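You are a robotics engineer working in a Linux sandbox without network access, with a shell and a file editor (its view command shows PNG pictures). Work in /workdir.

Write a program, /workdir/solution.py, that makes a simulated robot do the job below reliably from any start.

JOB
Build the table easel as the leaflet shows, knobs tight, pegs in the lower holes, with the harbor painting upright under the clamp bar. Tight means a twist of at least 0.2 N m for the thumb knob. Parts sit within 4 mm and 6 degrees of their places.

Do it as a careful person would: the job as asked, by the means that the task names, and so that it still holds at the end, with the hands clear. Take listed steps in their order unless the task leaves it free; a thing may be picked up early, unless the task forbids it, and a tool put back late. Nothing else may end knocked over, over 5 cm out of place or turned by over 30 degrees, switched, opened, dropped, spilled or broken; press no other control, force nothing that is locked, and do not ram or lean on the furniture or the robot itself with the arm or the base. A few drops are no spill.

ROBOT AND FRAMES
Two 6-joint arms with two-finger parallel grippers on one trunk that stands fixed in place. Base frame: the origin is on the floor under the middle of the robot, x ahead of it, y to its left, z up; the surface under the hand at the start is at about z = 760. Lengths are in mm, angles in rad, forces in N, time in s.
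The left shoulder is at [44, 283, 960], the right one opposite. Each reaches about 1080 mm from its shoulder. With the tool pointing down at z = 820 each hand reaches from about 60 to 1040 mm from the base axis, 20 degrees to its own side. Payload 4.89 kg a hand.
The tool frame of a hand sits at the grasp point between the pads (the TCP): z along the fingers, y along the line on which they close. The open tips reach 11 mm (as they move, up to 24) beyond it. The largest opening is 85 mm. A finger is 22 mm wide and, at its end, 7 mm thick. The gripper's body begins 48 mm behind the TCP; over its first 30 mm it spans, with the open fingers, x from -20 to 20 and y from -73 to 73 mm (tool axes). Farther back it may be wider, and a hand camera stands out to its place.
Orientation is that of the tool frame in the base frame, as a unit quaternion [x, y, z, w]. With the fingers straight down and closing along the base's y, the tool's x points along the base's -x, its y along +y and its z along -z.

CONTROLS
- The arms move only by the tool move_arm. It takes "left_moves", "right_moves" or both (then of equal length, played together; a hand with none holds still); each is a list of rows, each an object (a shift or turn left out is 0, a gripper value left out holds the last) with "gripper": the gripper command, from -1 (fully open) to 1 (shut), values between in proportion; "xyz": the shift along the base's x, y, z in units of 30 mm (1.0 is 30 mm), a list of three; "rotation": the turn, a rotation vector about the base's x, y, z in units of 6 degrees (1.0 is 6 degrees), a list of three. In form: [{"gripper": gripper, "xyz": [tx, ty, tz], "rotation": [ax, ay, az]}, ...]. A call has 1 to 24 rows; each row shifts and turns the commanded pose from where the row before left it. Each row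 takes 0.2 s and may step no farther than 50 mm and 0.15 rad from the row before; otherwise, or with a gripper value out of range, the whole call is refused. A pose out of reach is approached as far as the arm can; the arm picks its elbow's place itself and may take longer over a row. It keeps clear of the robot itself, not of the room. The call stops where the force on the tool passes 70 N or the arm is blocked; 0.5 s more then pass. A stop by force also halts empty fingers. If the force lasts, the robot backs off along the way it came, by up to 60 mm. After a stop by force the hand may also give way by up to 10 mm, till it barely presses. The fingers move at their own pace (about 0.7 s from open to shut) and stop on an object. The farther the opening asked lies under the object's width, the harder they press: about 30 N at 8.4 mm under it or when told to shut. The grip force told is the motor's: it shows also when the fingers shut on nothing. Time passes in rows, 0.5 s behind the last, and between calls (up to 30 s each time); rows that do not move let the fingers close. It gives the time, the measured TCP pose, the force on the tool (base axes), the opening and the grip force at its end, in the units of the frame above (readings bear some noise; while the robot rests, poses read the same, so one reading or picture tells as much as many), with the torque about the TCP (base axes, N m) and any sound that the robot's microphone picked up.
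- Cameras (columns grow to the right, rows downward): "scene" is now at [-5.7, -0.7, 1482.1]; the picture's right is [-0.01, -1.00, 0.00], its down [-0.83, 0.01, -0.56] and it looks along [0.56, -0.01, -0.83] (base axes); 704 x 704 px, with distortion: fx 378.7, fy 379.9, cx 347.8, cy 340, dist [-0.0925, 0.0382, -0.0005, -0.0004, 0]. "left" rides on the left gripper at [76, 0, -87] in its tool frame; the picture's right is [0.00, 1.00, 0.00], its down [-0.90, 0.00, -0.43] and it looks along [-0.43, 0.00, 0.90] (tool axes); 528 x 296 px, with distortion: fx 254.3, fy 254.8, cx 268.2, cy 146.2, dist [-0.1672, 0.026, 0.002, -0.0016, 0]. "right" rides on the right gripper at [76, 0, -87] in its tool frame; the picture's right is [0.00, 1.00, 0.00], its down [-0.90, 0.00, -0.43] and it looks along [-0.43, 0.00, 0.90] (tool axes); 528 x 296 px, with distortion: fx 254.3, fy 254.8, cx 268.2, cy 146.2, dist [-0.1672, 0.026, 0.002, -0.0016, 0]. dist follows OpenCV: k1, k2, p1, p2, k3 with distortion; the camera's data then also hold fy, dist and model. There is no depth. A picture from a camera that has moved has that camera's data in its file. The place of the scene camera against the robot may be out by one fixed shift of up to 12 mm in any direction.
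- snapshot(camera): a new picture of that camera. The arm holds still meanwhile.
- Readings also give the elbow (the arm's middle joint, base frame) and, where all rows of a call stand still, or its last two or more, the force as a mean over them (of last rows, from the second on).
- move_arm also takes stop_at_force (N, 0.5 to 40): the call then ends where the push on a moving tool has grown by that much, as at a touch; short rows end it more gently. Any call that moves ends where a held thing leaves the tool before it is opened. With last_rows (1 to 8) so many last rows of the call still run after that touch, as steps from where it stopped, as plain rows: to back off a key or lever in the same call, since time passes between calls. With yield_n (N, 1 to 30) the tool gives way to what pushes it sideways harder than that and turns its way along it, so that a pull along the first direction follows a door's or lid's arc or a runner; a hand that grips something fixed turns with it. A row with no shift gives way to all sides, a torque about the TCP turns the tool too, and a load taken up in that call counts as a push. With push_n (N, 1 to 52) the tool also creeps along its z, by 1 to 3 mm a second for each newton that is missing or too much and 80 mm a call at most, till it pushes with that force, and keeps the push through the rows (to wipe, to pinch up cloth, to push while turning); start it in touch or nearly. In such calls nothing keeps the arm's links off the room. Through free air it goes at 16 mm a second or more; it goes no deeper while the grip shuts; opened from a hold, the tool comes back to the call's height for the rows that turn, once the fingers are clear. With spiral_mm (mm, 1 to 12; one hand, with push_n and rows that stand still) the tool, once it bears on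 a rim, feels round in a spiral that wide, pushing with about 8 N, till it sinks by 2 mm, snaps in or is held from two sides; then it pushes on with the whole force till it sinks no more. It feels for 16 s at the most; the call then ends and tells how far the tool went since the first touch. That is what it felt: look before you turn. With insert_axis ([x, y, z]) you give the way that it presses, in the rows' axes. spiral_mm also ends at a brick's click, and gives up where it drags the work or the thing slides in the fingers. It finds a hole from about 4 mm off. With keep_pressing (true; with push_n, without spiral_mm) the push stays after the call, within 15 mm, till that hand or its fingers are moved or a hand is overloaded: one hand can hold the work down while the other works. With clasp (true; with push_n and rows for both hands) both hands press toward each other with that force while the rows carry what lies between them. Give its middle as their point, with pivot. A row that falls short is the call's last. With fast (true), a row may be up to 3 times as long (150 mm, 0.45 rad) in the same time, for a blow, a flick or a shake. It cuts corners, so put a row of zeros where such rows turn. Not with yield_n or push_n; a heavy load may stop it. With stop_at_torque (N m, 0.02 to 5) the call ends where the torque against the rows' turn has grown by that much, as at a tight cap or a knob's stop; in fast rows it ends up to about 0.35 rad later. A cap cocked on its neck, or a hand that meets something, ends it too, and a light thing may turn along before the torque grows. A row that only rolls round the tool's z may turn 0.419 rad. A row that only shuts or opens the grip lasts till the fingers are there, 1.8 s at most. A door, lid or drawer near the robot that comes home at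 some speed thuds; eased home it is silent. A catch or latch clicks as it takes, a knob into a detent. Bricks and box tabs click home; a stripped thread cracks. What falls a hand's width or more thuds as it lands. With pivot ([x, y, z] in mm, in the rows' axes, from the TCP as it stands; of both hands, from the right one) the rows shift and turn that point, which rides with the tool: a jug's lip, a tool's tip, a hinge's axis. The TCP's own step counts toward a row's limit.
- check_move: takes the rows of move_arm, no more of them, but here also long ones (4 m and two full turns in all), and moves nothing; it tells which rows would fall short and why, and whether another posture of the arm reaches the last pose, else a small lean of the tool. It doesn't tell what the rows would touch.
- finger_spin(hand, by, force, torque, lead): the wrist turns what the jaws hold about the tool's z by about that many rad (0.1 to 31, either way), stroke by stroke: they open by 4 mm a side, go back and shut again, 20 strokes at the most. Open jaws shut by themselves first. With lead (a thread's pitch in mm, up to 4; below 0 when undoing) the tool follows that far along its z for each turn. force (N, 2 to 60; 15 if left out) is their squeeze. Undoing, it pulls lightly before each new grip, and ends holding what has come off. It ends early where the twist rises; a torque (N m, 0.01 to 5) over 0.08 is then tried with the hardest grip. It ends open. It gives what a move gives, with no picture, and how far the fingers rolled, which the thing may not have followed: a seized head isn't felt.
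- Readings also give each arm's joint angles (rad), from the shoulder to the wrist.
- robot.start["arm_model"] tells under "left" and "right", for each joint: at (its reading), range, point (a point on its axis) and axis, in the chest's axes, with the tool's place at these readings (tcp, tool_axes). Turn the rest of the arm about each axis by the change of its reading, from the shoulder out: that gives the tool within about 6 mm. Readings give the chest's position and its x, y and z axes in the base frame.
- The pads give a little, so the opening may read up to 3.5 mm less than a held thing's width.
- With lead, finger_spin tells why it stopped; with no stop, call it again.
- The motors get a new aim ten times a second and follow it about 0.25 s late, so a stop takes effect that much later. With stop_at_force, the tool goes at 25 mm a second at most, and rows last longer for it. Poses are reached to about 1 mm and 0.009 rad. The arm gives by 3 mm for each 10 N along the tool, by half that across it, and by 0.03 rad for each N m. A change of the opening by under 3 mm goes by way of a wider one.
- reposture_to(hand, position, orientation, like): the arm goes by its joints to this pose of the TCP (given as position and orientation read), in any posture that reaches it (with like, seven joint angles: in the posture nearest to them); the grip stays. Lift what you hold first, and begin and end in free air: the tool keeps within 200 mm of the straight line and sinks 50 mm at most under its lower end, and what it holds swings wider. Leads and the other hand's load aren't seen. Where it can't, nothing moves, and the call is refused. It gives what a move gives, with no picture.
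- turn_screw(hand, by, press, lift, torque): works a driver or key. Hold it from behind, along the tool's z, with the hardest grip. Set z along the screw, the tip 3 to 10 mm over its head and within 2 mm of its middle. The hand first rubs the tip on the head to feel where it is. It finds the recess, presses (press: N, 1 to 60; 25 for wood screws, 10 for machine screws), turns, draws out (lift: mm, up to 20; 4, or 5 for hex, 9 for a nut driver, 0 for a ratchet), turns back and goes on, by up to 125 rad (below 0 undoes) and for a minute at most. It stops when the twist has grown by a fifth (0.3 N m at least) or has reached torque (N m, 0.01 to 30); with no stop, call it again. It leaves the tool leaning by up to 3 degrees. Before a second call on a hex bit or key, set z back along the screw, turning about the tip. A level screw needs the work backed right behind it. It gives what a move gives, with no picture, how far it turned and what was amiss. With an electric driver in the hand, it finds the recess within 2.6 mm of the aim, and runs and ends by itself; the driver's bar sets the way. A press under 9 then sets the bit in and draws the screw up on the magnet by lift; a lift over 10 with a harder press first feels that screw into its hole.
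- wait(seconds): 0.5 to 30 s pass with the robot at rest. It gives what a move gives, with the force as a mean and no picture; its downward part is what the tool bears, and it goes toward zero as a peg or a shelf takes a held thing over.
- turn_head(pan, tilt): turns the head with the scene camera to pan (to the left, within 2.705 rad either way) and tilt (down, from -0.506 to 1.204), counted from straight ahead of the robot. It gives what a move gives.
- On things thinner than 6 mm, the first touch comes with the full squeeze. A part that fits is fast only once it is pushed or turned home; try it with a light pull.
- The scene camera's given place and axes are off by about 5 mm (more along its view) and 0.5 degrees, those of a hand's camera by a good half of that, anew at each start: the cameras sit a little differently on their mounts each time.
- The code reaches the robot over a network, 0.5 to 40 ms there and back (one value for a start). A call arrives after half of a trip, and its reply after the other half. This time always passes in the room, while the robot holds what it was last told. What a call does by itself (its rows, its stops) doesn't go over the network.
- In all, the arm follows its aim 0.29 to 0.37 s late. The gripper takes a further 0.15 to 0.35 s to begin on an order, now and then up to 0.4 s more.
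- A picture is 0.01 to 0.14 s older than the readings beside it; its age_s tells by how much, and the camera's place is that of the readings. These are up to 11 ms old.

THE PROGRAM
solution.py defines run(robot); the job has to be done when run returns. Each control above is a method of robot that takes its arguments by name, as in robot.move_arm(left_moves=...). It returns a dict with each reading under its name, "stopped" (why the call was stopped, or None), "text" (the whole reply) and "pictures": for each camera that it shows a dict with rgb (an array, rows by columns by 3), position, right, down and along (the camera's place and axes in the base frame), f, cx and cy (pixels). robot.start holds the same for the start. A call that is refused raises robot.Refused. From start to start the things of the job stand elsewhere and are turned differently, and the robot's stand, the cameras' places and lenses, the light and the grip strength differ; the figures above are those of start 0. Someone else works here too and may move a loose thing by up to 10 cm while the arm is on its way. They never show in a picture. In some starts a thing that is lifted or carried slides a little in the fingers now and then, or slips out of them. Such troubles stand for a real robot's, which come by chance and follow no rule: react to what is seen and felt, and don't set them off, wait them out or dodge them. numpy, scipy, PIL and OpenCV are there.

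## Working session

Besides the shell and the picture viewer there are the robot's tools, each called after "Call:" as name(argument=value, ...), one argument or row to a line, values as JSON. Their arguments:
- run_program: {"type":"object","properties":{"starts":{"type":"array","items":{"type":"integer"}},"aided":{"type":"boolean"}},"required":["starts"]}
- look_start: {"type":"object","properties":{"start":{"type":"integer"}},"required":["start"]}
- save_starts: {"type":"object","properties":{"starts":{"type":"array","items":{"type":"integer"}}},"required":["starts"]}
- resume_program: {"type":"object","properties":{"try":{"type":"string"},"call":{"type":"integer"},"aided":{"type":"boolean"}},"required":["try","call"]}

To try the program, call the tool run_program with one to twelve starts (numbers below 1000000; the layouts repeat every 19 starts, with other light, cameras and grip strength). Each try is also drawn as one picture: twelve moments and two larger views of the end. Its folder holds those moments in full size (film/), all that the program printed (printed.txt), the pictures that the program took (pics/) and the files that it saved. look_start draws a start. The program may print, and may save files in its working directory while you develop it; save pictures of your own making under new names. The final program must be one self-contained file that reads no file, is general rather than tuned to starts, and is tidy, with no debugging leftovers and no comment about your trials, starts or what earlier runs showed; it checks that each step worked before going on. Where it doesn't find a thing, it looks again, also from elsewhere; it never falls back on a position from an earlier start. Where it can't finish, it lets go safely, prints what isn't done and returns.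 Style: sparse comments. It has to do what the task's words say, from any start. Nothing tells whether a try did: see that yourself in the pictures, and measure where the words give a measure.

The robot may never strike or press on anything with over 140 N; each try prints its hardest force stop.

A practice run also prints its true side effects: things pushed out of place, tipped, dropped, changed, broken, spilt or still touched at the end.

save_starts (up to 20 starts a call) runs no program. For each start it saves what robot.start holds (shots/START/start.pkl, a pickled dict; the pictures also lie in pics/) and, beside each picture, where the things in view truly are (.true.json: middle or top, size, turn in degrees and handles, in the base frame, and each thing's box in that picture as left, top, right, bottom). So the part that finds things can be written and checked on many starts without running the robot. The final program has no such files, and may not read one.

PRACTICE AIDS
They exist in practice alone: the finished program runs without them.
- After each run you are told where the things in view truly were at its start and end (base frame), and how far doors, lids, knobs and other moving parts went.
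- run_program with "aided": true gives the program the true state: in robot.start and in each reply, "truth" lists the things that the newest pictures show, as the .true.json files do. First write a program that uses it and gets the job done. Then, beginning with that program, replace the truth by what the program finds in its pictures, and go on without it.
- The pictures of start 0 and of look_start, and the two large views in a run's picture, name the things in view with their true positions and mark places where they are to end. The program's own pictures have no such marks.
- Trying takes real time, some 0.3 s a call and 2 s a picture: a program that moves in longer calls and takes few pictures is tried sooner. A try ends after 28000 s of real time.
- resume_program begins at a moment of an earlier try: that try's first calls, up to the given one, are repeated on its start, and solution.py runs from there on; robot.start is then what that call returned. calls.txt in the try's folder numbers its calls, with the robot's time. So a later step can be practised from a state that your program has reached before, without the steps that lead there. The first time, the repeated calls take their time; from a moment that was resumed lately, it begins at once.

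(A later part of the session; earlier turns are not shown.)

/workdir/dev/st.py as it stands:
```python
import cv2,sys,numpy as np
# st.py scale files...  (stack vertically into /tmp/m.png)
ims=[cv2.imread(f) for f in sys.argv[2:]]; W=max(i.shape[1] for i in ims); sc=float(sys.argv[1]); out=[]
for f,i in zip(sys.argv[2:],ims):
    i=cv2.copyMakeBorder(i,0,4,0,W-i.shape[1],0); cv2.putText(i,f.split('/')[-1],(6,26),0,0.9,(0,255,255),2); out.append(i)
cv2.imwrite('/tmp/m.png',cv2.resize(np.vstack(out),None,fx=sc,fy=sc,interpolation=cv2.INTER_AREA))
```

```bash
cd /workdir; cat /tmp/dry.txt; grep -v "last look" runs/011_start0/printed.txt | head -78 | cut -c1-150
```

```text
Trying again: the post cannot be grasped where it lies.
1 FAILED at post Traceback (most recent call last):
  File "/workdir/dev/dry.py", line 51, in <module>
    mount(c,j)
    ~~~~~^^^^^
  File "/tmp/all.py", line 1879, in mount
    raise Trouble(f"the {part.name} is not in its place")
Trouble: the post is not in its place

Trying again: the painting cannot be grasped where it lies.
4 FAILED at painting Traceback (most recent call last):
  File "/workdir/dev/dry.py", line 51, in <module>
    mount(c,j)
    ~~~~~^^^^^
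  File "/tmp/all.py", line 1879, in mount
    raise Trouble(f"the {part.name} is not in its place")
Trouble: the painting is not in its place

6 ok rows 4263 calls 366 cpu 120
Trying again: the post cannot be grasped where it lies.
7 FAILED at post Traceback (most recent call last):
  File "/workdir/dev/dry.py", line 51, in <module>
    mount(c,j)
    ~~~~~^^^^^
  File "/tmp/all.py", line 1879, in mount
    raise Trouble(f"the {part.name} is not in its place")
Trouble: the post is not in its place

11 ok rows 3955 calls 339 cpu 111
Trying again: the painting cannot be grasped where it lies.
12 FAILED at painting Traceback (most recent call last):
  File "/workdir/dev/dry.py", line 51, in <module>
    mount(c,j)
    ~~~~~^^^^^
  File "/tmp/all.py", line 1879, in mount
    raise Trouble(f"the {part.name} is not in its place")
Trouble: the painting is not in its place

Trying again: the knob cannot be grasped where it lies.
13 FAILED at knob Traceback (most recent call last):
  File "/workdir/dev/dry.py", line 51, in <module>
    mount(c,j)
    ~~~~~^^^^^
  File "/tmp/all.py", line 1879, in mount
    raise Trouble(f"the {part.name} is not in its place")
Trouble: the knob is not in its place

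   travel left False 1 0 travel take
Trying again: the left hand has no free way.
14 FAILED at top rail Traceback (most recent call last):
  File "/workdir/dev/dry.py", line 51, in <module>
    mount(c,j)
    ~~~~~^^^^^
  File "/tmp/all.py", line 1879, in mount
    raise Trouble(f"the {part.name} is not in its place")
Trouble: the top rail is not in its place

Trying again: the knob cannot be grasped where it lies.
16 FAILED at knob Traceback (most recent call last):
  File "/workdir/dev/dry.py", line 51, in <module>
    mount(c,j)
    ~~~~~^^^^^
  File "/tmp/all.py", line 1879, in mount
    raise Trouble(f"the {part.name} is not in its place")
Trouble: the knob is not in its place

Trying again: the post cannot be grasped where it lies.
17 FAILED at post Traceback (most recent call last):
  File "/workdir/dev/dry.py", line 51, in <module>
    mount(c,j)
    ~~~~~^^^^^
  File "/tmp/all.py", line 1879, in mount
    raise Trouble(f"the {part.name} is not in its place")
Trouble: the post is not in its place

   travel right False 184 4 look inspect
   travel right False 184 4 look inspect
   travel right False 1 1 travel take
Trying again: the right hand has no free way.
18 FAILED at peg Traceback (most recent call last):
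  File "/workdir/dev/dry.py", line 51, in <module>
    mount(c,j)
    ~~~~~^^^^^
  File "/tmp/all.py", line 1879, in mount
    raise Trouble(f"the {part.name} is not in its place")
Trouble: the peg is not in its place

[318 962s] == checkpoint post
[326 984s] track socket rail sup 0.54 weak 0.51 len 896 d=[-1.7 -2.7 -0.5] r=[ 1.  -0.1  0.3]
[334 1002s] track post sup 0.87 weak 0.83 len 1268 d=[0.6 0.  0.3] r=[ 0.  -0.2  1.8]
[334 1002s] plan post left 0.59 0.00 [  0.  -16.5 149.5] r=[-90.7  90.7  52.4] None
[347 1024s] descent None [1.64 0.18]
[349 1027s] shut 22.10 22 [-0.3 -0.5 -0.8]
[352 1031s] == checkpoint lifted post
[360 1052s] grip post sup 0.76 weak 0.70 len 682 d=[-0.8 -1.6 -0.7] r=[-0.4  0.3 -0.3]
[360 1052s] still socket rail sup 0.65 weak 0.59 len 306 d=[0.1 0.6 0.3] r=[-0.   0.1  0.1]
[360 1052s] align 2.74 [-3.36 -1.78 41.92] 0.94
[365 1056s] grip post sup 0.79 weak 0.67 len 733 d=[-0.2 -0.  -0.3] r=[ 0.2 -0.  -0.4]
[365 1056s] still socket rail sup 0.64 weak 0.60 len 278 d=[-0.1  0.  -0.1] r=[-0.1  0.  -0. ]
[365 1056s] align 0.35 [-0.22  0.11  9.25] 0.63
[366 1058s] == checkpoint aligned post
[371 1066s] enter 0.00 0 None [ 0.06  0.18 -5.22] [1.2 1.1 1.6] [ 0.04  0.04 -0.04]
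[373 1069s] step None [-0.17  0.43 24.64] [0.41 1.04 1.22] [ 0.17 -0.04 -0.1 ] 0.56
[375 1072s] step None [-0.09  0.17 20.16] [-0.03 -0.01  2.24] [ 0.06 -0.05 -0.12] 0.33
[377 1075s] step None [ 0.09 -0.   17.12] [0.32 1.12 4.09] [ 0.18  0.03 -0.15] 0.57
[379 1078s] step None [ 0.25  0.06 13.57] [0.61 1.01 7.63] [ 0.1  -0.01 -0.19] 0.59
[381 1081s] step None [-0.17  0.71 10.87] [ 1.36  2.39 11.05] [ 0.17 -0.06 -0.14] 0.92
[383 1084s] step None [-0.15  0.74  7.73] [-0.91  3.87 15.  ] [ 0.25  0.06 -0.1 ] 0.95
[385 1087s] step None [0.07 2.33 3.5 ] [-0.08  5.5  16.54] [ 0.35  0.02 -0.07] 1.20
[387 1091s] step None [-0.1   2.11  1.08] [ 1.14  7.61 21.63] [ 0.43  0.   -0.08] 1.49
[389 1094s] step None [-0.15  2.69 -3.93] [ 2.95  7.42 22.1 ] [ 0.49  0.02 -0.05] 1.66
[391 1097s] step None [-0.11  2.42 -7.16] [ 2.39  6.71 24.11] [ 0.5   0.08 -0.07] 1.72
[393 1100s] step None [  0.1    1.28 -11.43] [ 2.86  6.44 24.56] [ 0.51  0.1  -0.15] 1.62
[401 1107s] track post sup 0.73 weak 0.29 len 823 d=[ 0.7 -2.5  2.2] r=[-3.1  0.4 -3. ]
[410 1129s] track post sup 0.73 weak 0.41 len 792 d=[ 2.1 -3.4 -2.2] r=[-3.1  0.1 -3.7]
[410 1129s] result [  2.17  -2.04 -13.72] 4.14
[410 1129s] seated False
[411 1130s] == checkpoint post
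[419 1151s] track socket rail sup 0.53 weak 0.48 len 684 d=[ 0.5 -1.6  0. ] r=[-1.  -0.2 -0.1]
[426 1168s] track post sup 0.83 weak 0.80 len 1335 d=[ 0.4 -0.3  0.3] r=[0.  0.1 3.4]
[426 1168s] plan post left 1.39 0.00 [  0.  -16.5 149.5] r=[-90.7  90.7  52.4] None
[440 1192s] descent None [1.27 0.32]
[443 1196s] shut 22.10 22 [ 0.1 -0.4 -0.3]
[446 1199s] == checkpoint lifted post
[453 1215s] grip post sup 0.78 weak 0.71 len 724 d=[-0.6 -1.4 -0.6] r=[-0.1  0.3 -0.3]
[453 1215s] still socket rail sup 0.66 weak 0.61 len 318 d=[-0.1  1.  -0.1] r=[0.4 0.1 0. ]
[453 1215s] align 1.97 [-0.72 -2.03 41.33] 0.93
[458 1220s] grip post sup 0.79 weak 0.69 len 724 d=[-0.4  0.3 -0.1] r=[ 0.1  0.  -0.4]
[458 1220s] still socket rail sup 0.65 weak 0.60 len 314 d=[-0.2  0.1 -0.1] r=[ 0.1 -0.  -0. ]
[458 1220s] align 0.33 [-0.28  0.01  8.95] 0.54
[459 1222s] == checkpoint aligned post
[464 1230s] enter 0.00 0 stopped [-0.35  0.34 -4.64] [ 0.2 -0.6  0.7] [-0.04  0.04 -0.01]
[466 1233s] step None [-0.33  0.23 27.05] [ 0.41 -0.22  1.28] [ 0.01 -0.13 -0.09] 0.33
[468 1236s] step None [-0.19  0.3  22.64] [1.4  0.35 0.68] [ 0.05 -0.23 -0.08] 0.46
[470 1239s] step None [-0.44  0.   17.44] [1.05 0.11 0.63] [-0.02 -0.1  -0.09] 0.25
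[472 1242s] step None [-0.42  0.56 13.24] [1.52 0.86 4.76] [ 0.04 -0.17 -0.16] 0.40
[474 1245s] step None [-0.89  0.71  9.48] [2.62 0.67 7.88] [ 0.1  -0.24 -0.17] 0.60
[476 1248s] step None [-0.85  0.87  5.81] [1.83 1.41 7.93] [ 0.12 -0.1  -0.19] 0.67
[478 1251s] step None [-0.89  1.33  3.38] [ 2.43  2.24 12.58] [ 0.17 -0.17 -0.18] 1.03
[480 1255s] step None [-0.73  1.37  0.53] [ 3.41  2.55 15.9 ] [ 0.21 -0.15 -0.12] 1.06
[482 1258s] step None [-0.98  2.68 -1.55] [ 2.9   4.16 22.75] [ 0.39 -0.05 -0.1 ] 1.54
[484 1261s] step None [-0.84  2.62 -5.58] [ 3.73  4.37 25.14] [ 0.49 -0.06 -0.09] 1.81
[486 1264s] step None [ -0.74   1.77 -10.24] [ 4.7   3.5  25.06] [ 0.49 -0.11 -0.13] 1.81
[494 1271s] track post sup 0.75 weak 0.33 len 828 d=[ 0.9 -2.7  1.1] r=[-2.8  0.5 -3. ]
[494 1271s] result [ 0.12 -0.95 -9.21] 2.97
[503 1293s] track post sup 0.67 weak 0.50 len 831 d=[ 0.3 -0.8  8.2] r=[ 0.1 -0.2 -0.6]
[503 1293s] result [ 0.39 -1.64 -1.03] 3.54
[503 1293s] seated True
[504 1294s] == checkpoint peg
[512 1315s] track post sup 0.65 weak 0.30 len 481 d=[-2.1  2.3 -1.4] r=[0.9 0.7 0.3]
[519 1331s] track peg sup 0.67 weak 0.56 len 343 d=[-0.4  0.2  0.2] r=[ 2.5  0.8 -0.5]
[519 1331s] plan peg right 1.40 0.43 [  0.  -22.   22.3] r=[-115.2  115.2   22.4] None
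[532 1354s] descent None [0.44 0.13]
[534 1356s] shut 15.00 15 [-0.2  0.1  0.4]
[537 1360s] == checkpoint lifted peg
[543 1372s] grip peg sup 0.46 weak 0.31 len 196 d=[ 1.   4.8 -0.5] r=[-1.5 -0.2  0. ]
[543 1372s] still post sup 0.57 weak 0.27 len 407 d=[ 0.7 -1.2 -0.2] r=[-0.4 -0.1  0.6]
[543 1372s] align 4.95 [ 2.02 -0.23 37.3 ] 1.59
[547 1375s] grip peg sup 0.52 weak 0.44 len 186 d=[ 0.4 -1.3  1. ] r=[-0.1  0.   0.1]
[547 1375s] still post sup 0.58 weak 0.28 len 405 d=[ 0.2 -1.5 -0.1] r=[-0.5 -0.   0.6]
[547 1375s] align 1.71 [ 0.31  0.89 10.27] 0.40
[552 1379s] grip peg sup 0.48 weak 0.36 len 175 d=[-0.  -1.1  0.7] r=[-0.1  0.   0.3]
[552 1379s] still post sup 0.57 weak 0.31 len 396 d=[ 0.2 -1.6 -0.2] r=[-0.5 -0.   0.6]
[552 1379s] align 0.81 [-0.55  0.21  3.86] 0.71
[553 1381s] == checkpoint aligned peg
```

```bash
cd /workdir/runs/011_start0; python /workdir/dev/st.py 0.9 fit_0494*jpg fit_0503*jpg fit_0512*jpg
```

```text
(no output)
```

View /tmp/m.png

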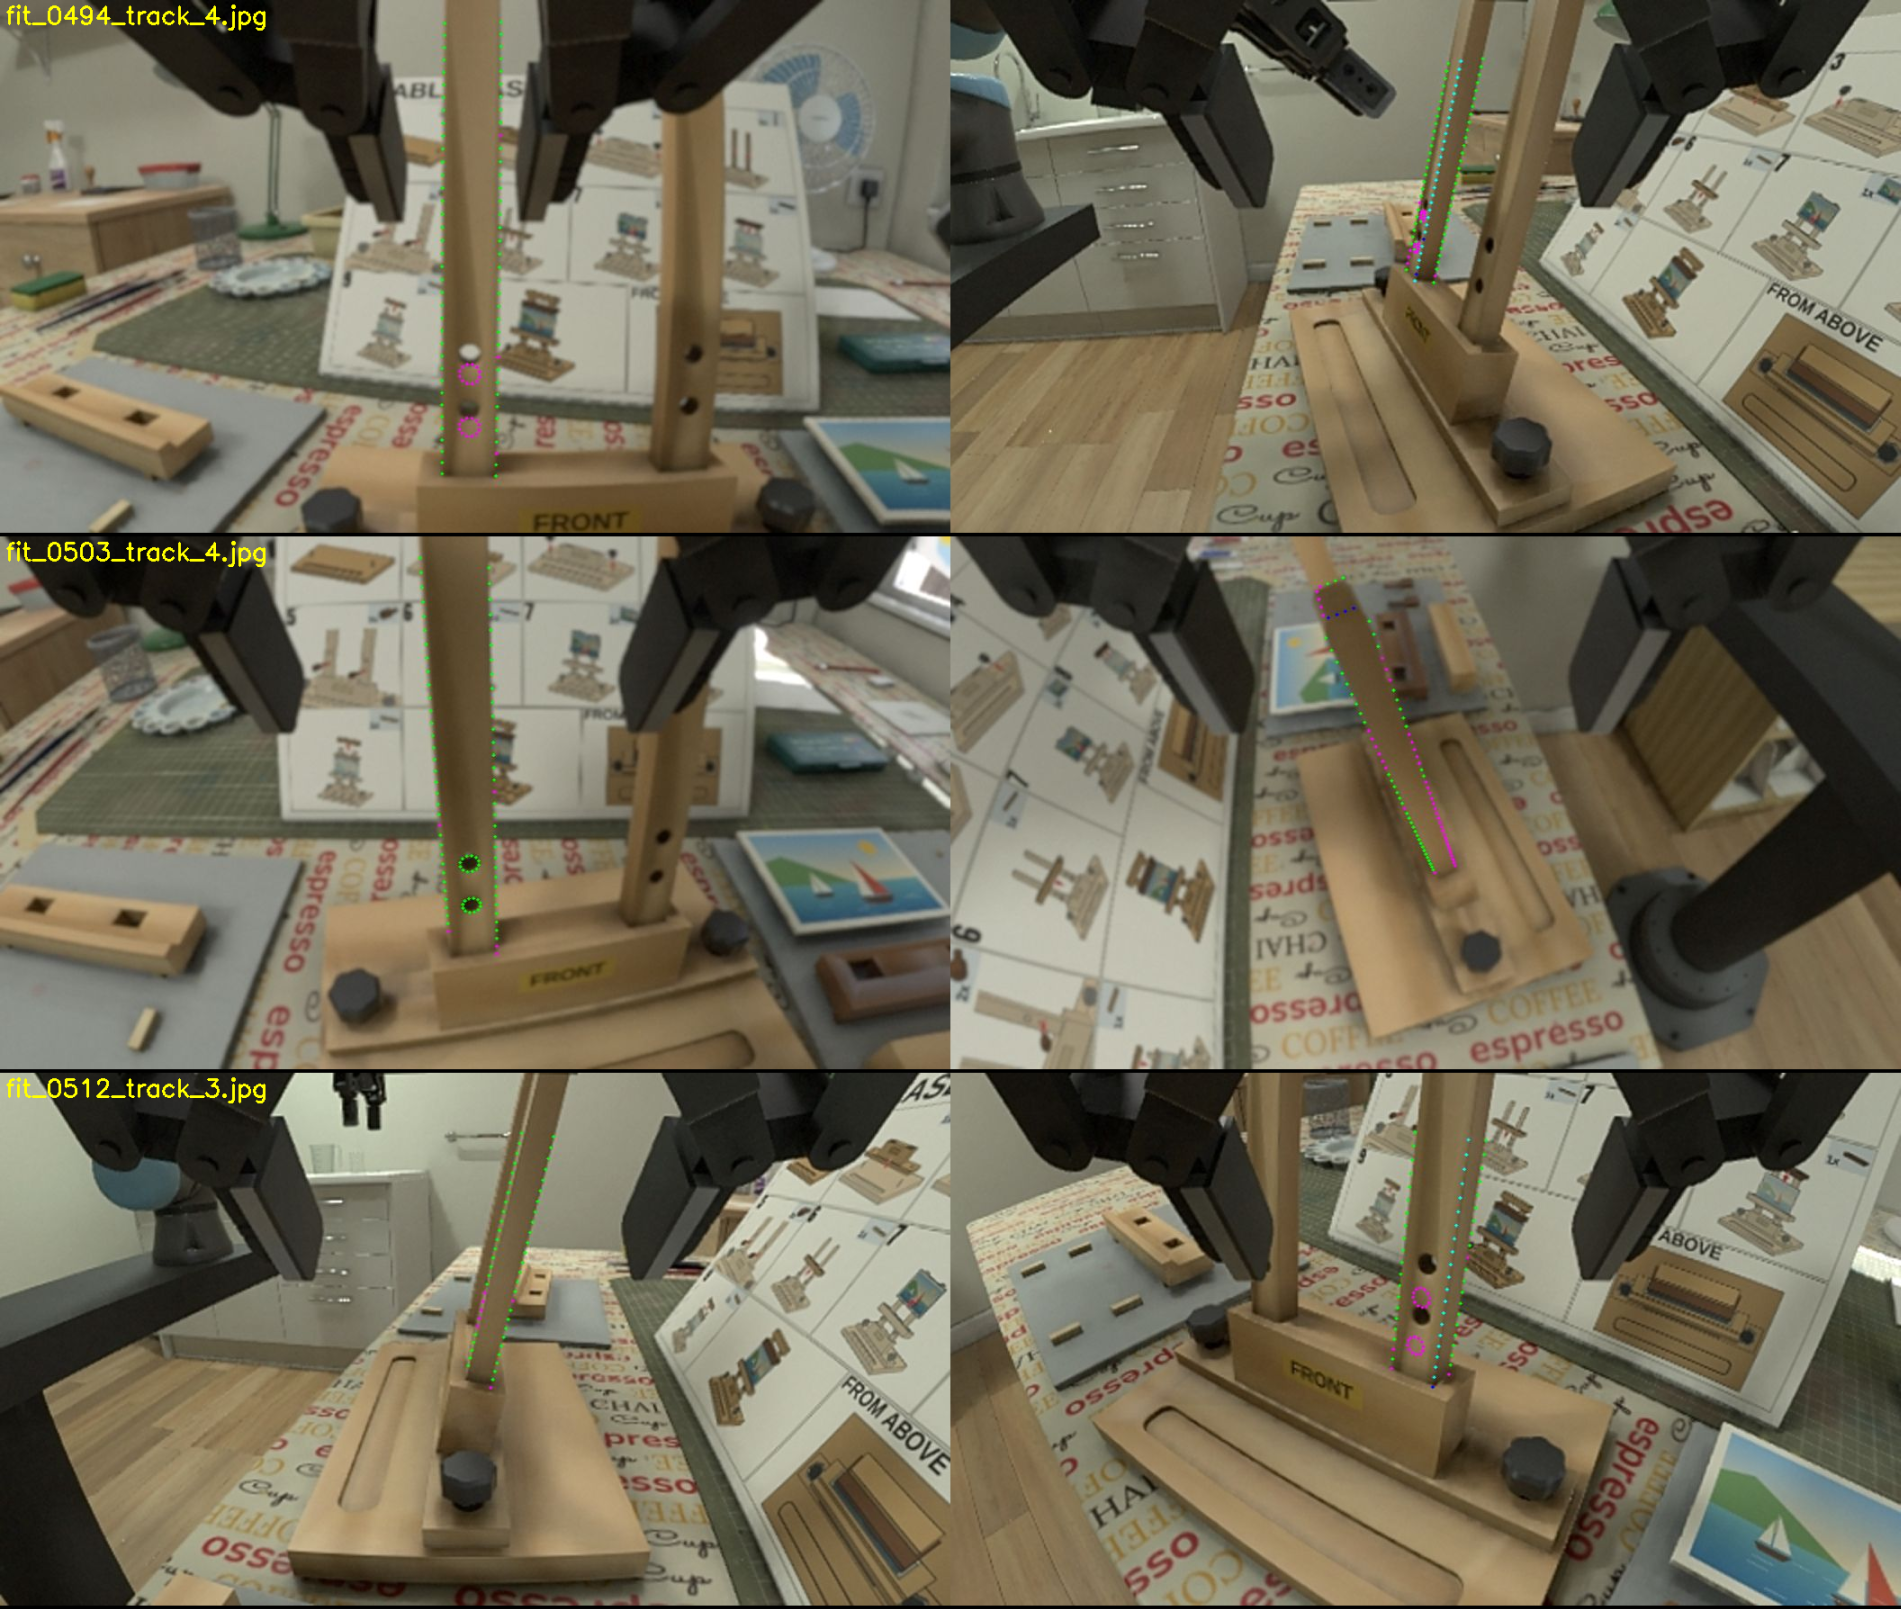

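```bash
cd /workdir; ls dev; wc -l dev/p*.py; ls runs
```

```text
base0.py
build.py
cal0.py
cal003.npy
cal005.pkl
data.py
dims.py
dry.py
e_drive.py
e_settle.py
fake.py
found1.pkl
found11.pkl
found12.pkl
found13.pkl
found14.pkl
found16.pkl
found17.pkl
found18.pkl
found4.pkl
found6.pkl
found7.pkl
mont.py
off.py
orth.py
p1_geom.py
p2_kin.py
p3_view.py
p4_shape.py
p5_fit.py
p6_arm.py
p7_cell.py
p8_grasp.py
p9_job.py
shapes_par.py
st.py
t_cal.py
t_find.py
t_find2.py
t_knob.py
t_leaf.py
t_map.py
t_plan.py
worlds.pkl
worlds.py
x_dev.py
x_survey.py
  172 dev/p1_geom.py
  126 dev/p2_kin.py
  202 dev/p3_view.py
  236 dev/p4_shape.py
  196 dev/p5_fit.py
  242 dev/p6_arm.py
  237 dev/p7_cell.py
  286 dev/p8_grasp.py
  257 dev/p9_job.py
 1954 total
002_start0
003_start0
004_start0
005_start1
005_start11
005_start12
005_start13
005_start14
005_start16
005_start17
005_start18
005_start4
005_start6
005_start7
006_start0
007_start0
008_start0
009_start0
010_start0
011_start0
```

```bash
cd /workdir; cat dev/p1_geom.py dev/p2_kin.py dev/p3_view.py
```

```text
"""Builds the table easel: finds the parts with the hand cameras and joins them in the leaflet's order."""
import collections
import functools
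import itertools

import cv2
import numpy as np
from scipy import ndimage
from scipy.optimize import least_squares
from scipy.spatial.transform import Rotation

X, Y, Z = np.eye(3)
DOWN = np.diag([-1.0, 1.0, -1.0])
CAMERA_AT = np.array([76.0, 0.0, -87.0])
CAMERA_PITCH = 25.53
TABLE = 760.0


class Trouble(Exception):
    """A step could not be finished."""


# ---------------------------------------------------------------- geometry

def vec(*values):
    return np.array(values, float)


def unit(v):
    return np.asarray(v, float) / np.linalg.norm(v)


def turn(axis, degrees):
    return Rotation.from_rotvec(unit(axis) * np.radians(degrees)).as_matrix()


def rotvec(rotation):
    return Rotation.from_matrix(rotation).as_rotvec()


def angle_of(rotation):
    return np.degrees(np.linalg.norm(rotvec(rotation)))


def angle_between(a, b):
    return np.degrees(np.arccos(np.clip(unit(a) @ unit(b), -1, 1)))


def wrap(degrees):
    return (degrees + 180.0) % 360.0 - 180.0


def pose(position=(0, 0, 0), rotation=None):
    T = np.eye(4)
    T[:3, 3] = position
    if rotation is not None:
        T[:3, :3] = rotation
    return T


def rigid(T):
    return pose(T[:3, 3], Rotation.from_matrix(T[:3, :3]).as_matrix())


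def inv(T):
    return pose(-T[:3, :3].T @ T[:3, 3], T[:3, :3].T)


def apply(T, points):
    return np.asarray(points, float) @ T[:3, :3].T + T[:3, 3]


def shifted(T, shift):
    return pose(T[:3, 3] + shift, T[:3, :3])


def small(step):
    return pose(step[:3], Rotation.from_rotvec(step[3:6]).as_matrix())


def axes(y, z):
    z = unit(z)
    y = unit(y - z * (y @ z))
    return np.column_stack([np.cross(y, z), y, z])


def heading(v):
    return np.degrees(np.arctan2(v[1], v[0]))


def gap(A, B):
    return np.linalg.norm(A[:3, 3] - B[:3, 3]), angle_of(A[:3, :3].T @ B[:3, :3])


_c, _s = np.cos(np.radians(CAMERA_PITCH)), np.sin(np.radians(CAMERA_PITCH))
MOUNT = pose(CAMERA_AT, np.column_stack([Y, [-_c, 0, -_s], [-_s, 0, _c]]))


class Boxes:
    """A set of oriented boxes, used both as solids and as things that block the view."""

    def __init__(self, centres=(), rotations=(), halves=()):
        self.centres = np.reshape(centres, (-1, 3)).astype(float)
        self.rotations = np.reshape(rotations, (-1, 3, 3)).astype(float)
        self.halves = np.reshape(halves, (-1, 3)).astype(float)

    def __len__(self):
        return len(self.centres)

    def __add__(self, other):
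        return Boxes(np.vstack([self.centres, other.centres]), np.vstack([self.rotations, other.rotations]),
                     np.vstack([self.halves, other.halves]))

    def at(self, T):
        return Boxes(apply(T, self.centres), T[:3, :3] @ self.rotations, self.halves)

    def grown(self, by):
        return Boxes(self.centres, self.rotations, self.halves + by)

    def corners(self):
        signs = np.array(list(itertools.product((-1, 1), repeat=3)))
        return (self.centres[:, None] + (signs * self.halves[:, None]) @ self.rotations.swapaxes(1, 2)).reshape(-1, 3)

    def local(self, points):
        return (points[None] - self.centres[:, None]) @ self.rotations

    def contains(self, points):
        return (np.abs(self.local(points)) < self.halves[:, None]).all(2).any(0)

    def hides(self, eye, points):
        if not len(self) or not len(points):
            return np.zeros(len(points), bool)
        start = self.local(eye[None])
        ray = self.local(points) - start
        ray[np.abs(ray) < 1e-9] = 1e-9
        a, b = (-self.halves[:, None] - start) / ray, (self.halves[:, None] - start) / ray
        enter, leave = np.minimum(a, b).max(2), np.maximum(a, b).min(2)
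        return ((enter < leave) & (enter < 1) & (leave > 0)).any(0)

    def distance(self, other, far=40.0):
        """The widest gap along any separating axis for the closest pair; negative when they overlap."""
        if not len(self) or not len(other):
            return far
        outside = np.maximum(np.abs(other.local(self.centres)) - other.halves[:, None], 0)
        j, i = np.nonzero(np.linalg.norm(outside, axis=2) - np.linalg.norm(self.halves, axis=1) < far)
        if not len(i):
            return far
        A, B = self.rotations[i].swapaxes(1, 2), other.rotations[j].swapaxes(1, 2)
        lines = np.concatenate([A, B, np.cross(A[:, :, None], B[:, None]).reshape(-1, 9, 3)], 1)
        lengths = np.linalg.norm(lines, axis=2)
        spans = np.abs(lines @ (other.centres[j] - self.centres[i])[:, :, None])
        spans -= np.abs(lines @ self.rotations[i]) @ self.halves[i][:, :, None]
        spans -= np.abs(lines @ other.rotations[j]) @ other.halves[j][:, :, None]
        gaps = np.where(lengths > 0.01, spans[:, :, 0] / np.maximum(lengths, 0.01), -np.inf)
        return min(far, gaps.max(1).min())


def box(x, y, z, frame=None):
    spans = np.array([x, y, z], float)
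    result = Boxes(spans.mean(1), np.eye(3), np.abs(spans[:, 1] - spans[:, 0]) / 2)
    return result if frame is None else result.at(frame)


def beam(start, end, across, half_across, half_other):
    start, end = np.asarray(start, float), np.asarray(end, float)
    return Boxes((start + end) / 2, axes(across, end - start),
                 [half_other, half_across, np.linalg.norm(end - start) / 2])


def tube(start, end, radius):
    across = np.eye(3)[np.abs(np.subtract(end, start)).argmin()]
    return beam(start, end, across, radius, 0.66 * radius) + beam(start, end, across, 0.66 * radius, radius)


# ---------------------------------------------------------------- kinematics

def spin(axis, angle):
    K = np.array([[0, -axis[2], axis[1]], [axis[2], 0, -axis[0]], [-axis[1], axis[0], 0]])
    return np.eye(3) + np.sin(angle) * K + (1 - np.cos(angle)) * K @ K


def cross(a, b):
    return vec(a[1] * b[2] - a[2] * b[1], a[2] * b[0] - a[0] * b[2], a[0] * b[1] - a[1] * b[0])


def signed_angle(a, b, axis):
    return np.arctan2(cross(a, b) @ axis, a @ b - (a @ axis) * (b @ axis))


class Chain:
    """One arm: a vertical joint, three parallel joints and two more in the wrist."""

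    MOVING = [0, 1, 3, 4, 5, 6]

    def __init__(self, model, chest):
        self.at = np.array(model["at"])[self.MOVING]
        self.limits = np.array(model["range"])[self.MOVING]
        self.points = np.array(model["point"])[self.MOVING] + chest
        self.axes = np.array([unit(a) for a in np.array(model["axis"])[self.MOVING]])
        tool_axes = Rotation.from_matrix(np.array(model["tool_axes"]).T).as_matrix()
        self.tool = pose(np.array(model["tcp"]) + chest, tool_axes)
        p, w = self.points, self.axes
        self.wrist = p[5] + w[5] * ((p[4] - p[5]) @ w[5])

    def links(self, q):
        frames, T = [], np.eye(4)
        for w, p, angle in zip(self.axes, self.points, q - self.at):
            R = spin(w, angle)
            T = T @ pose(p - R @ p, R)
            frames.append(T)
        return frames

    def forward(self, q):
        return self.links(q)[-1] @ self.tool

    def solve(self, tool):
        """Joint angles in the arm's starting posture, or None."""
        p, w = self.points, self.axes
        n = w[1]
        G = tool @ inv(self.tool)
        wrist = apply(G, self.wrist) - p[0]
        offset, radius = n @ (self.wrist - p[0]), np.hypot(wrist[0], wrist[1])
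        if radius < abs(offset) + 60:
            return None
        side = np.sign(cross(self.wrist - p[0], n)[2])
        facing = np.arctan2(wrist[1], wrist[0]) + side * np.arccos(offset / radius)
        d1 = (facing - np.arctan2(n[1], n[0])) * np.sign(w[0, 2])
        R1 = spin(w[0], d1)
        wrist, R = R1.T @ wrist + p[0], R1.T @ G[:3, :3]
        roll_axis = R @ w[5]
        bend_axis = cross(n, roll_axis) * np.sign(cross(n, w[5]) @ w[4])
        if np.linalg.norm(bend_axis) < 1e-3:
            return None
        pitch = signed_angle(w[4], bend_axis, n)
        R234 = spin(n, pitch)
        upper, fore, span = (v - n * (v @ n) for v in (
            p[2] - p[1], p[4] - p[2], wrist - R234 @ (self.wrist - p[4]) - p[1]))
        cosine = (span @ span - upper @ upper - fore @ fore) / (2 * np.linalg.norm(upper) * np.linalg.norm(fore))
        if abs(cosine) > 1:
            return None
        bent = signed_angle(upper, fore, n)
        d3 = np.sign(bent) * np.arccos(cosine) - bent
        d2 = signed_angle(upper + spin(n, d3) @ fore, span, n)
        d5 = signed_angle(w[5], R234.T @ roll_axis, w[4])
        d6 = signed_angle(w[4], spin(w[4], d5).T @ R234.T @ R @ w[4], w[5])
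        q = self.at + vec(d1, d2, d3 * np.sign(w[2] @ n), (pitch - d2 - d3) * np.sign(w[3] @ n), d5, d6)
        middle = self.limits.mean(1)
        return middle + (q - middle + np.pi) % (2 * np.pi) - np.pi

    def margin(self, q):
        """How far, in rad, the posture is from a joint's end, a straight elbow or a straight wrist."""
        if q is None:
            return -1.0
        ends = np.minimum(q - self.limits[:, 0], self.limits[:, 1] - q)
        return min(ends.min(), q[2] - 0.15, abs(np.sin(q[4])) - 0.15)

    def solids(self):
        """The links' boxes at the starting posture, each with the index of the joint that carries it."""
        p, w = self.points, self.axes
        inward = unit(p[4] - p[3])
        elbow = p[2] + inward * ((p[1] - p[2]) @ inward)
        onward, down = unit(self.wrist - p[4]), self.tool[:3, 2]
        return [(1, tube(p[1], elbow, 60) + tube(elbow + 65 * inward, p[2] - 50 * inward, 62)),
                (2, tube(p[2], p[3], 46) + tube(p[3] - 62 * inward, p[3] + 75 * inward, 44)),
                (3, tube(p[4] - 62 * onward, p[4] + 55 * onward, 44) + tube(p[4] - 60 * inward, p[4], 42)),
                (4, tube(self.wrist - 62 * down, self.wrist + 60 * down, 43) + tube(p[4], self.wrist, 42))]


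def tip_reach(width):
    return np.sqrt(57.15 ** 2 - (width / 2 - 5) ** 2) - 32.6


@functools.lru_cache(maxsize=None)
def pads(width):
    half, tip = width / 2, tip_reach(width)
    pad = box((-11, 11), (half, half + 7.5), (tip - 37, tip))
    pad += box((-11, 11), (half + 7, half + 12.5), (tip - 40, tip - 6))
    return pad + pad.at(pose(rotation=turn(Z, 180)))


@functools.lru_cache(maxsize=None)
def linkage(width):
    half, tip = width / 2, tip_reach(width)
    knee = vec(0, np.interp(width, [0, 42, 85], [58, 62, 62]), np.interp(width, [0, 42, 85], [-63, -76, -88]))
    side = box((-19, 19), (half, half + 15), (tip - 52, tip - 37))
    side += box((-14, 14), (half + 10, half + 30), (tip - 57, tip - 43))
    side += beam((0, half + 24, tip - 50), knee, X, 14, 7) + beam((0, half + 7.5, tip - 44), (0, 13, -76), X, 20, 6)
    side += beam(knee, (0, 30, -80), X, 8, 8)
    return side + side.at(pose(rotation=turn(Z, 180))) + box((-20, 20), (-40, 40), (-100, -48))


HOUSING = (tube((0, 0, -100), (0, 0, -185), 38) + box((-56, -28), (-16, 16), (-120, -80))
           + box((-15, 15), (-13, 13), (-26, 0), MOUNT) + beam((38, 0, -122), (76, 0, -104), Y, 8, 6))


@functools.lru_cache(maxsize=None)
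def hand_solid(width):
    return pads(width) + linkage(width) + HOUSING


# ---------------------------------------------------------------- pictures

class Camera:
    """What has been learnt about one camera: its mounting error and the colour of the tablecloth in it."""

    def __init__(self):
        self.correction = np.eye(4)
        self.cloth = vec(0.0, -0.17)


class View:
    """A picture, with the robot's solids and the known things that stood in it when it was taken."""

    def __init__(self, picture, camera, blockers, things):
        self.camera, self.blockers, self.things = camera, blockers, things
        self.rgb = np.asarray(picture["rgb"], np.float32)
        rotation = np.column_stack([picture["right"], picture["down"], picture["along"]])
        self.given = pose(picture["position"], Rotation.from_matrix(rotation).as_matrix())
        self.K = np.array([[picture["f"], 0, picture["cx"]], [0, picture.get("fy", picture["f"]), picture["cy"]], Z])
        self.dist = np.asarray(picture.get("dist", np.zeros(5)), float)
        self.size = np.array(self.rgb.shape[1::-1])
        self.maps = {}

    @property
    def T(self):
        return self.given @ self.camera.correction

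    @property
    def eye(self):
        return self.T[:3, 3]

    def project(self, points):
        q = apply(inv(self.T), points)
        depth = np.maximum(q[..., 2], 1e-3)
        x, y = q[..., 0] / depth, q[..., 1] / depth
        r2 = np.minimum(x * x + y * y, 3.0)
        k1, k2, p1, p2, k3 = self.dist
        radial = 1 + r2 * (k1 + r2 * (k2 + r2 * k3))
        u = x * radial + 2 * p1 * x * y + p2 * (r2 + 2 * x * x)
        v = y * radial + 2 * p2 * x * y + p1 * (r2 + 2 * y * y)
        uv = np.stack([u * self.K[0, 0] + self.K[0, 2], v * self.K[1, 1] + self.K[1, 2]], -1)
        return np.where(q[..., 2:] > 10, uv, -1000.0)

    def rays(self, uv):
        flat = cv2.undistortPointsIter(np.asarray(uv, float).reshape(-1, 1, 2), self.K, self.dist, None, None,
                                       (cv2.TERM_CRITERIA_COUNT, 30, 0))
        return np.column_stack([flat.reshape(-1, 2), np.ones(len(flat))])

    def on_level(self, rays, height, T=None):
        T = self.T if T is None else T
        rays = rays @ T[:3, :3].T
        return T[:3, 3] + rays * ((height - T[2, 3]) / rays[:, 2:])

    def inside(self, uv, border=3):
        return ((uv > border) & (uv < self.size - 1 - border)).all(-1)

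    def sample(self, image, uv):
        return cv2.remap(image, np.asarray(uv, np.float32), None, cv2.INTER_LINEAR)

    def unblocked(self):
        """1 where the robot does not hide the table."""
        if "unblocked" not in self.maps:
            uv = np.stack(np.meshgrid(np.arange(2, self.size[0], 4), np.arange(2, self.size[1], 4)), -1)
            far = apply(self.T, self.rays(uv) * 2000)
            hidden = np.concatenate([self.blockers.hides(self.eye, chunk) for chunk in np.array_split(far, 16)])
            free = cv2.resize((~hidden).reshape(uv.shape[:2]).astype(np.float32), tuple(self.size), interpolation=0)
            self.maps["unblocked"] = cv2.erode(free, np.ones((7, 7)), borderValue=0)
        return self.maps["unblocked"]

    def others(self, part, colour=None):
        return sum((solid for thing, solid in self.things.items()
                    if thing is not part and colour in (None, thing.shape.colour)), Boxes())

    def uncovered(self, part):
        """1 where neither the robot nor a known thing other than this part is seen."""
        mask, things = self.unblocked().copy(), self.others(part).grown(1.8)
        lattice = np.array(list(itertools.product(np.linspace(-1, 1, 4), repeat=3)))
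        for centre, rotation, halves in zip(things.centres, things.rotations, things.halves):
            uv = self.project(centre + (lattice * halves) @ rotation.T)
            uv = uv[self.inside(uv, -150)]
            if len(uv) > 2:
                cv2.fillConvexPoly(mask, cv2.convexHull(uv.round().astype(np.int32)), 0)
        return mask

    def tones(self):
        """Redness and blueness as log ratios to green, and log brightness against the light things nearby."""
        if "tones" not in self.maps:
            logs = np.log(cv2.GaussianBlur(self.rgb, (0, 0), 0.7) + 4)
            red, green, blue = logs.transpose(2, 0, 1)
            light = cv2.dilate(cv2.medianBlur(self.rgb[..., 1].astype(np.uint8), 9), np.ones((41, 41)))
            level = np.log(cv2.blur(np.minimum(light, np.percentile(light, 70)).astype(np.float32), (41, 41)) + 4)
            self.maps["tones"] = red - green, blue - green, green - level
        return self.maps["tones"]

    def likeness(self, colour):
        key = (colour, *self.camera.cloth)
        if key not in self.maps:
            red, blue, light = self.tones()
            self.maps[key] = COLOURS[colour](red - self.camera.cloth[0], blue - self.camera.cloth[1],
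                                             light).astype(np.float32)
        return self.maps[key]


def ramp(value, low, high):
    return np.clip((value - low) / (high - low), 0, 1)


COLOURS = {
    "wood": lambda r, b, v: (ramp(r, 0.06, 0.12) * ramp(r, 0.40, 0.32) * ramp(b, -0.03, -0.10)
                             * ramp(b + r, -0.24, -0.15) * ramp(b + r, 0.14, 0.07) * ramp(v, -1.5, -1.1)),
    "walnut": lambda r, b, v: (ramp(r, 0.03, 0.10) * ramp(r, 0.58, 0.46) * ramp(b + r, -0.01, 0.06)
                               * ramp(b + r, 0.42, 0.32) * ramp(v, -0.1, -0.35)),
    "black": lambda r, b, v: ramp(r, 0.14, 0.06) * ramp(r, -0.2, -0.13) * ramp(b, -0.06, 0.03) * ramp(v, -0.45, -0.75),
    "grey": lambda r, b, v: ramp(np.hypot(r + 0.06, b - 0.13), 0.1, 0.05) * ramp(v, -1.1, -0.8),
    "white": lambda r, b, v: ramp(np.hypot(r, b - 0.06), 0.16, 0.1) * ramp(v, -0.5, -0.25),
    "paint": lambda r, b, v: np.maximum(ramp(r, -0.1, -0.18) * ramp(v, -0.9, -0.6), ramp(b, 0.17, 0.24)),
    "print": lambda r, b, v: ramp(r, 0.35, 0.5),
    "any": lambda r, b, v: np.ones_like(r),
}


def level_grid(x, y, z, step):
    xs, ys = np.meshgrid(np.arange(*x, step), np.arange(*y, step), indexing="ij")
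    return np.stack([xs, ys, np.full_like(xs, z, float)], -1)


def learn_cloth(views):
    """Takes the white between the tablecloth's red letters as the camera's colour reference."""
    samples = []
    for view in views:
        red, blue, light = view.tones()
        letters = view.likeness("print") * view.unblocked()
        between = (cv2.blur(letters, (25, 25)) > 0.08) & (cv2.dilate(letters, np.ones((5, 5))) < 0.05) & (light > -0.08)
        samples.append(np.column_stack([red[between], blue[between]]))
    samples = np.vstack(samples)
    if len(samples) > 300:
        views[0].camera.cloth = vec(np.percentile(samples[:, 0], 35), np.percentile(samples[:, 1], 60))


def cloth_marks(view):
    cloth = (cv2.blur(view.likeness("white"), (21, 21)) > 0.3) & (cv2.blur(view.likeness("print"), (61, 61)) > 0.01)
    corners = cv2.goodFeaturesToTrack(view.rgb[..., 1], 70, 0.05, 13, mask=cloth.astype(np.uint8), blockSize=9)
    marks = view.on_level(view.rays(corners), TABLE) if corners is not None else np.zeros((0, 3))
    return marks[np.linalg.norm(marks - view.eye, axis=1) < 430]


def peak(scores):
    """Where a table of correlations has a clear top, counted from its middle; else None."""
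    a, b = np.unravel_index(scores.argmax(), scores.shape)
    if scores[a, b] < 0.85 or not (0 < a < len(scores) - 1 and 0 < b < len(scores) - 1):
        return None
    q = scores[a - 1:a + 2, b - 1:b + 2].astype(float)
    mixed = (q[2, 2] + q[0, 0] - q[0, 2] - q[2, 0]) / 4
    curvature = np.array([[q[2, 1] + q[0, 1] - 2 * q[1, 1], mixed], [mixed, q[1, 2] + q[1, 0] - 2 * q[1, 1]]])
    if np.linalg.eigvalsh(curvature)[1] > -0.012:
        return None
    return vec(a, b) - len(scores) // 2 - np.linalg.solve(curvature, vec(q[2, 1] - q[0, 1], q[1, 2] - q[1, 0]) / 2)


def shared_marks(first, second, marks, search):
    """The rays along which two views see the same bits of print."""
    patch = level_grid((-11 - search, 12 + search), (-11 - search, 12 + search), 0, 1.0)
    here, there = [], []
    for mark in marks[second.inside(second.project(marks), 12) & (np.linalg.norm(marks - second.eye, axis=1) < 430)]:
        spots = first.project(mark + patch[search:-search, search:-search]), second.project(mark + patch)
        if min(view.sample(view.unblocked(), uv).min() for view, uv in zip((first, second), spots)) < 1:
            continue
        a, b = (cv2.GaussianBlur(view.sample(view.rgb[..., 1], uv), (0, 0), 0.8)
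                for view, uv in zip((first, second), spots))
        offset = peak(cv2.matchTemplate(b, a, cv2.TM_CCOEFF_NORMED))
        if offset is not None:
            here.append(mark)
            there.append(mark + vec(*offset, 0))
    if len(here) >= 3:
        return first, first.rays(first.project(here)), second, second.rays(second.project(there))
    return None


def calibrate(views):
    """Finds the camera's mounting error that makes all views agree on the tablecloth; tells whether they do."""
    doubt, found = np.r_[2.5, 2.5, 5.0, np.radians([0.3] * 3), 1.0], np.zeros(7)
    for search, tolerance in ((10, 1.0), (4, 0.3)):
        marks = {view: cloth_marks(view) for view in views}
        pairs = [shared_marks(a, b, marks[a], search) for a, b in itertools.permutations(views, 2)]
        pairs = [pair for pair in pairs if pair]
        if len(pairs) < 4:
            return False

        def misses(error):
            D, height = small(error), TABLE + error[6]
            return np.concatenate([(a.on_level(u, height, a.given @ D) - b.on_level(v, height, b.given @ D))[:, :2]
                                   * min(1.0, np.sqrt(12 / len(u))) for a, u, b, v in pairs]).ravel()

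        def costs(error):
            miss = misses(error) / tolerance
            return np.r_[0.5 * np.sign(miss) * np.sqrt(np.log1p(miss ** 2)), error / doubt]

        found = least_squares(costs, found, x_scale=doubt).x
        views[0].camera.correction = small(found)
    return np.median(np.abs(misses(found))) < 0.5
```

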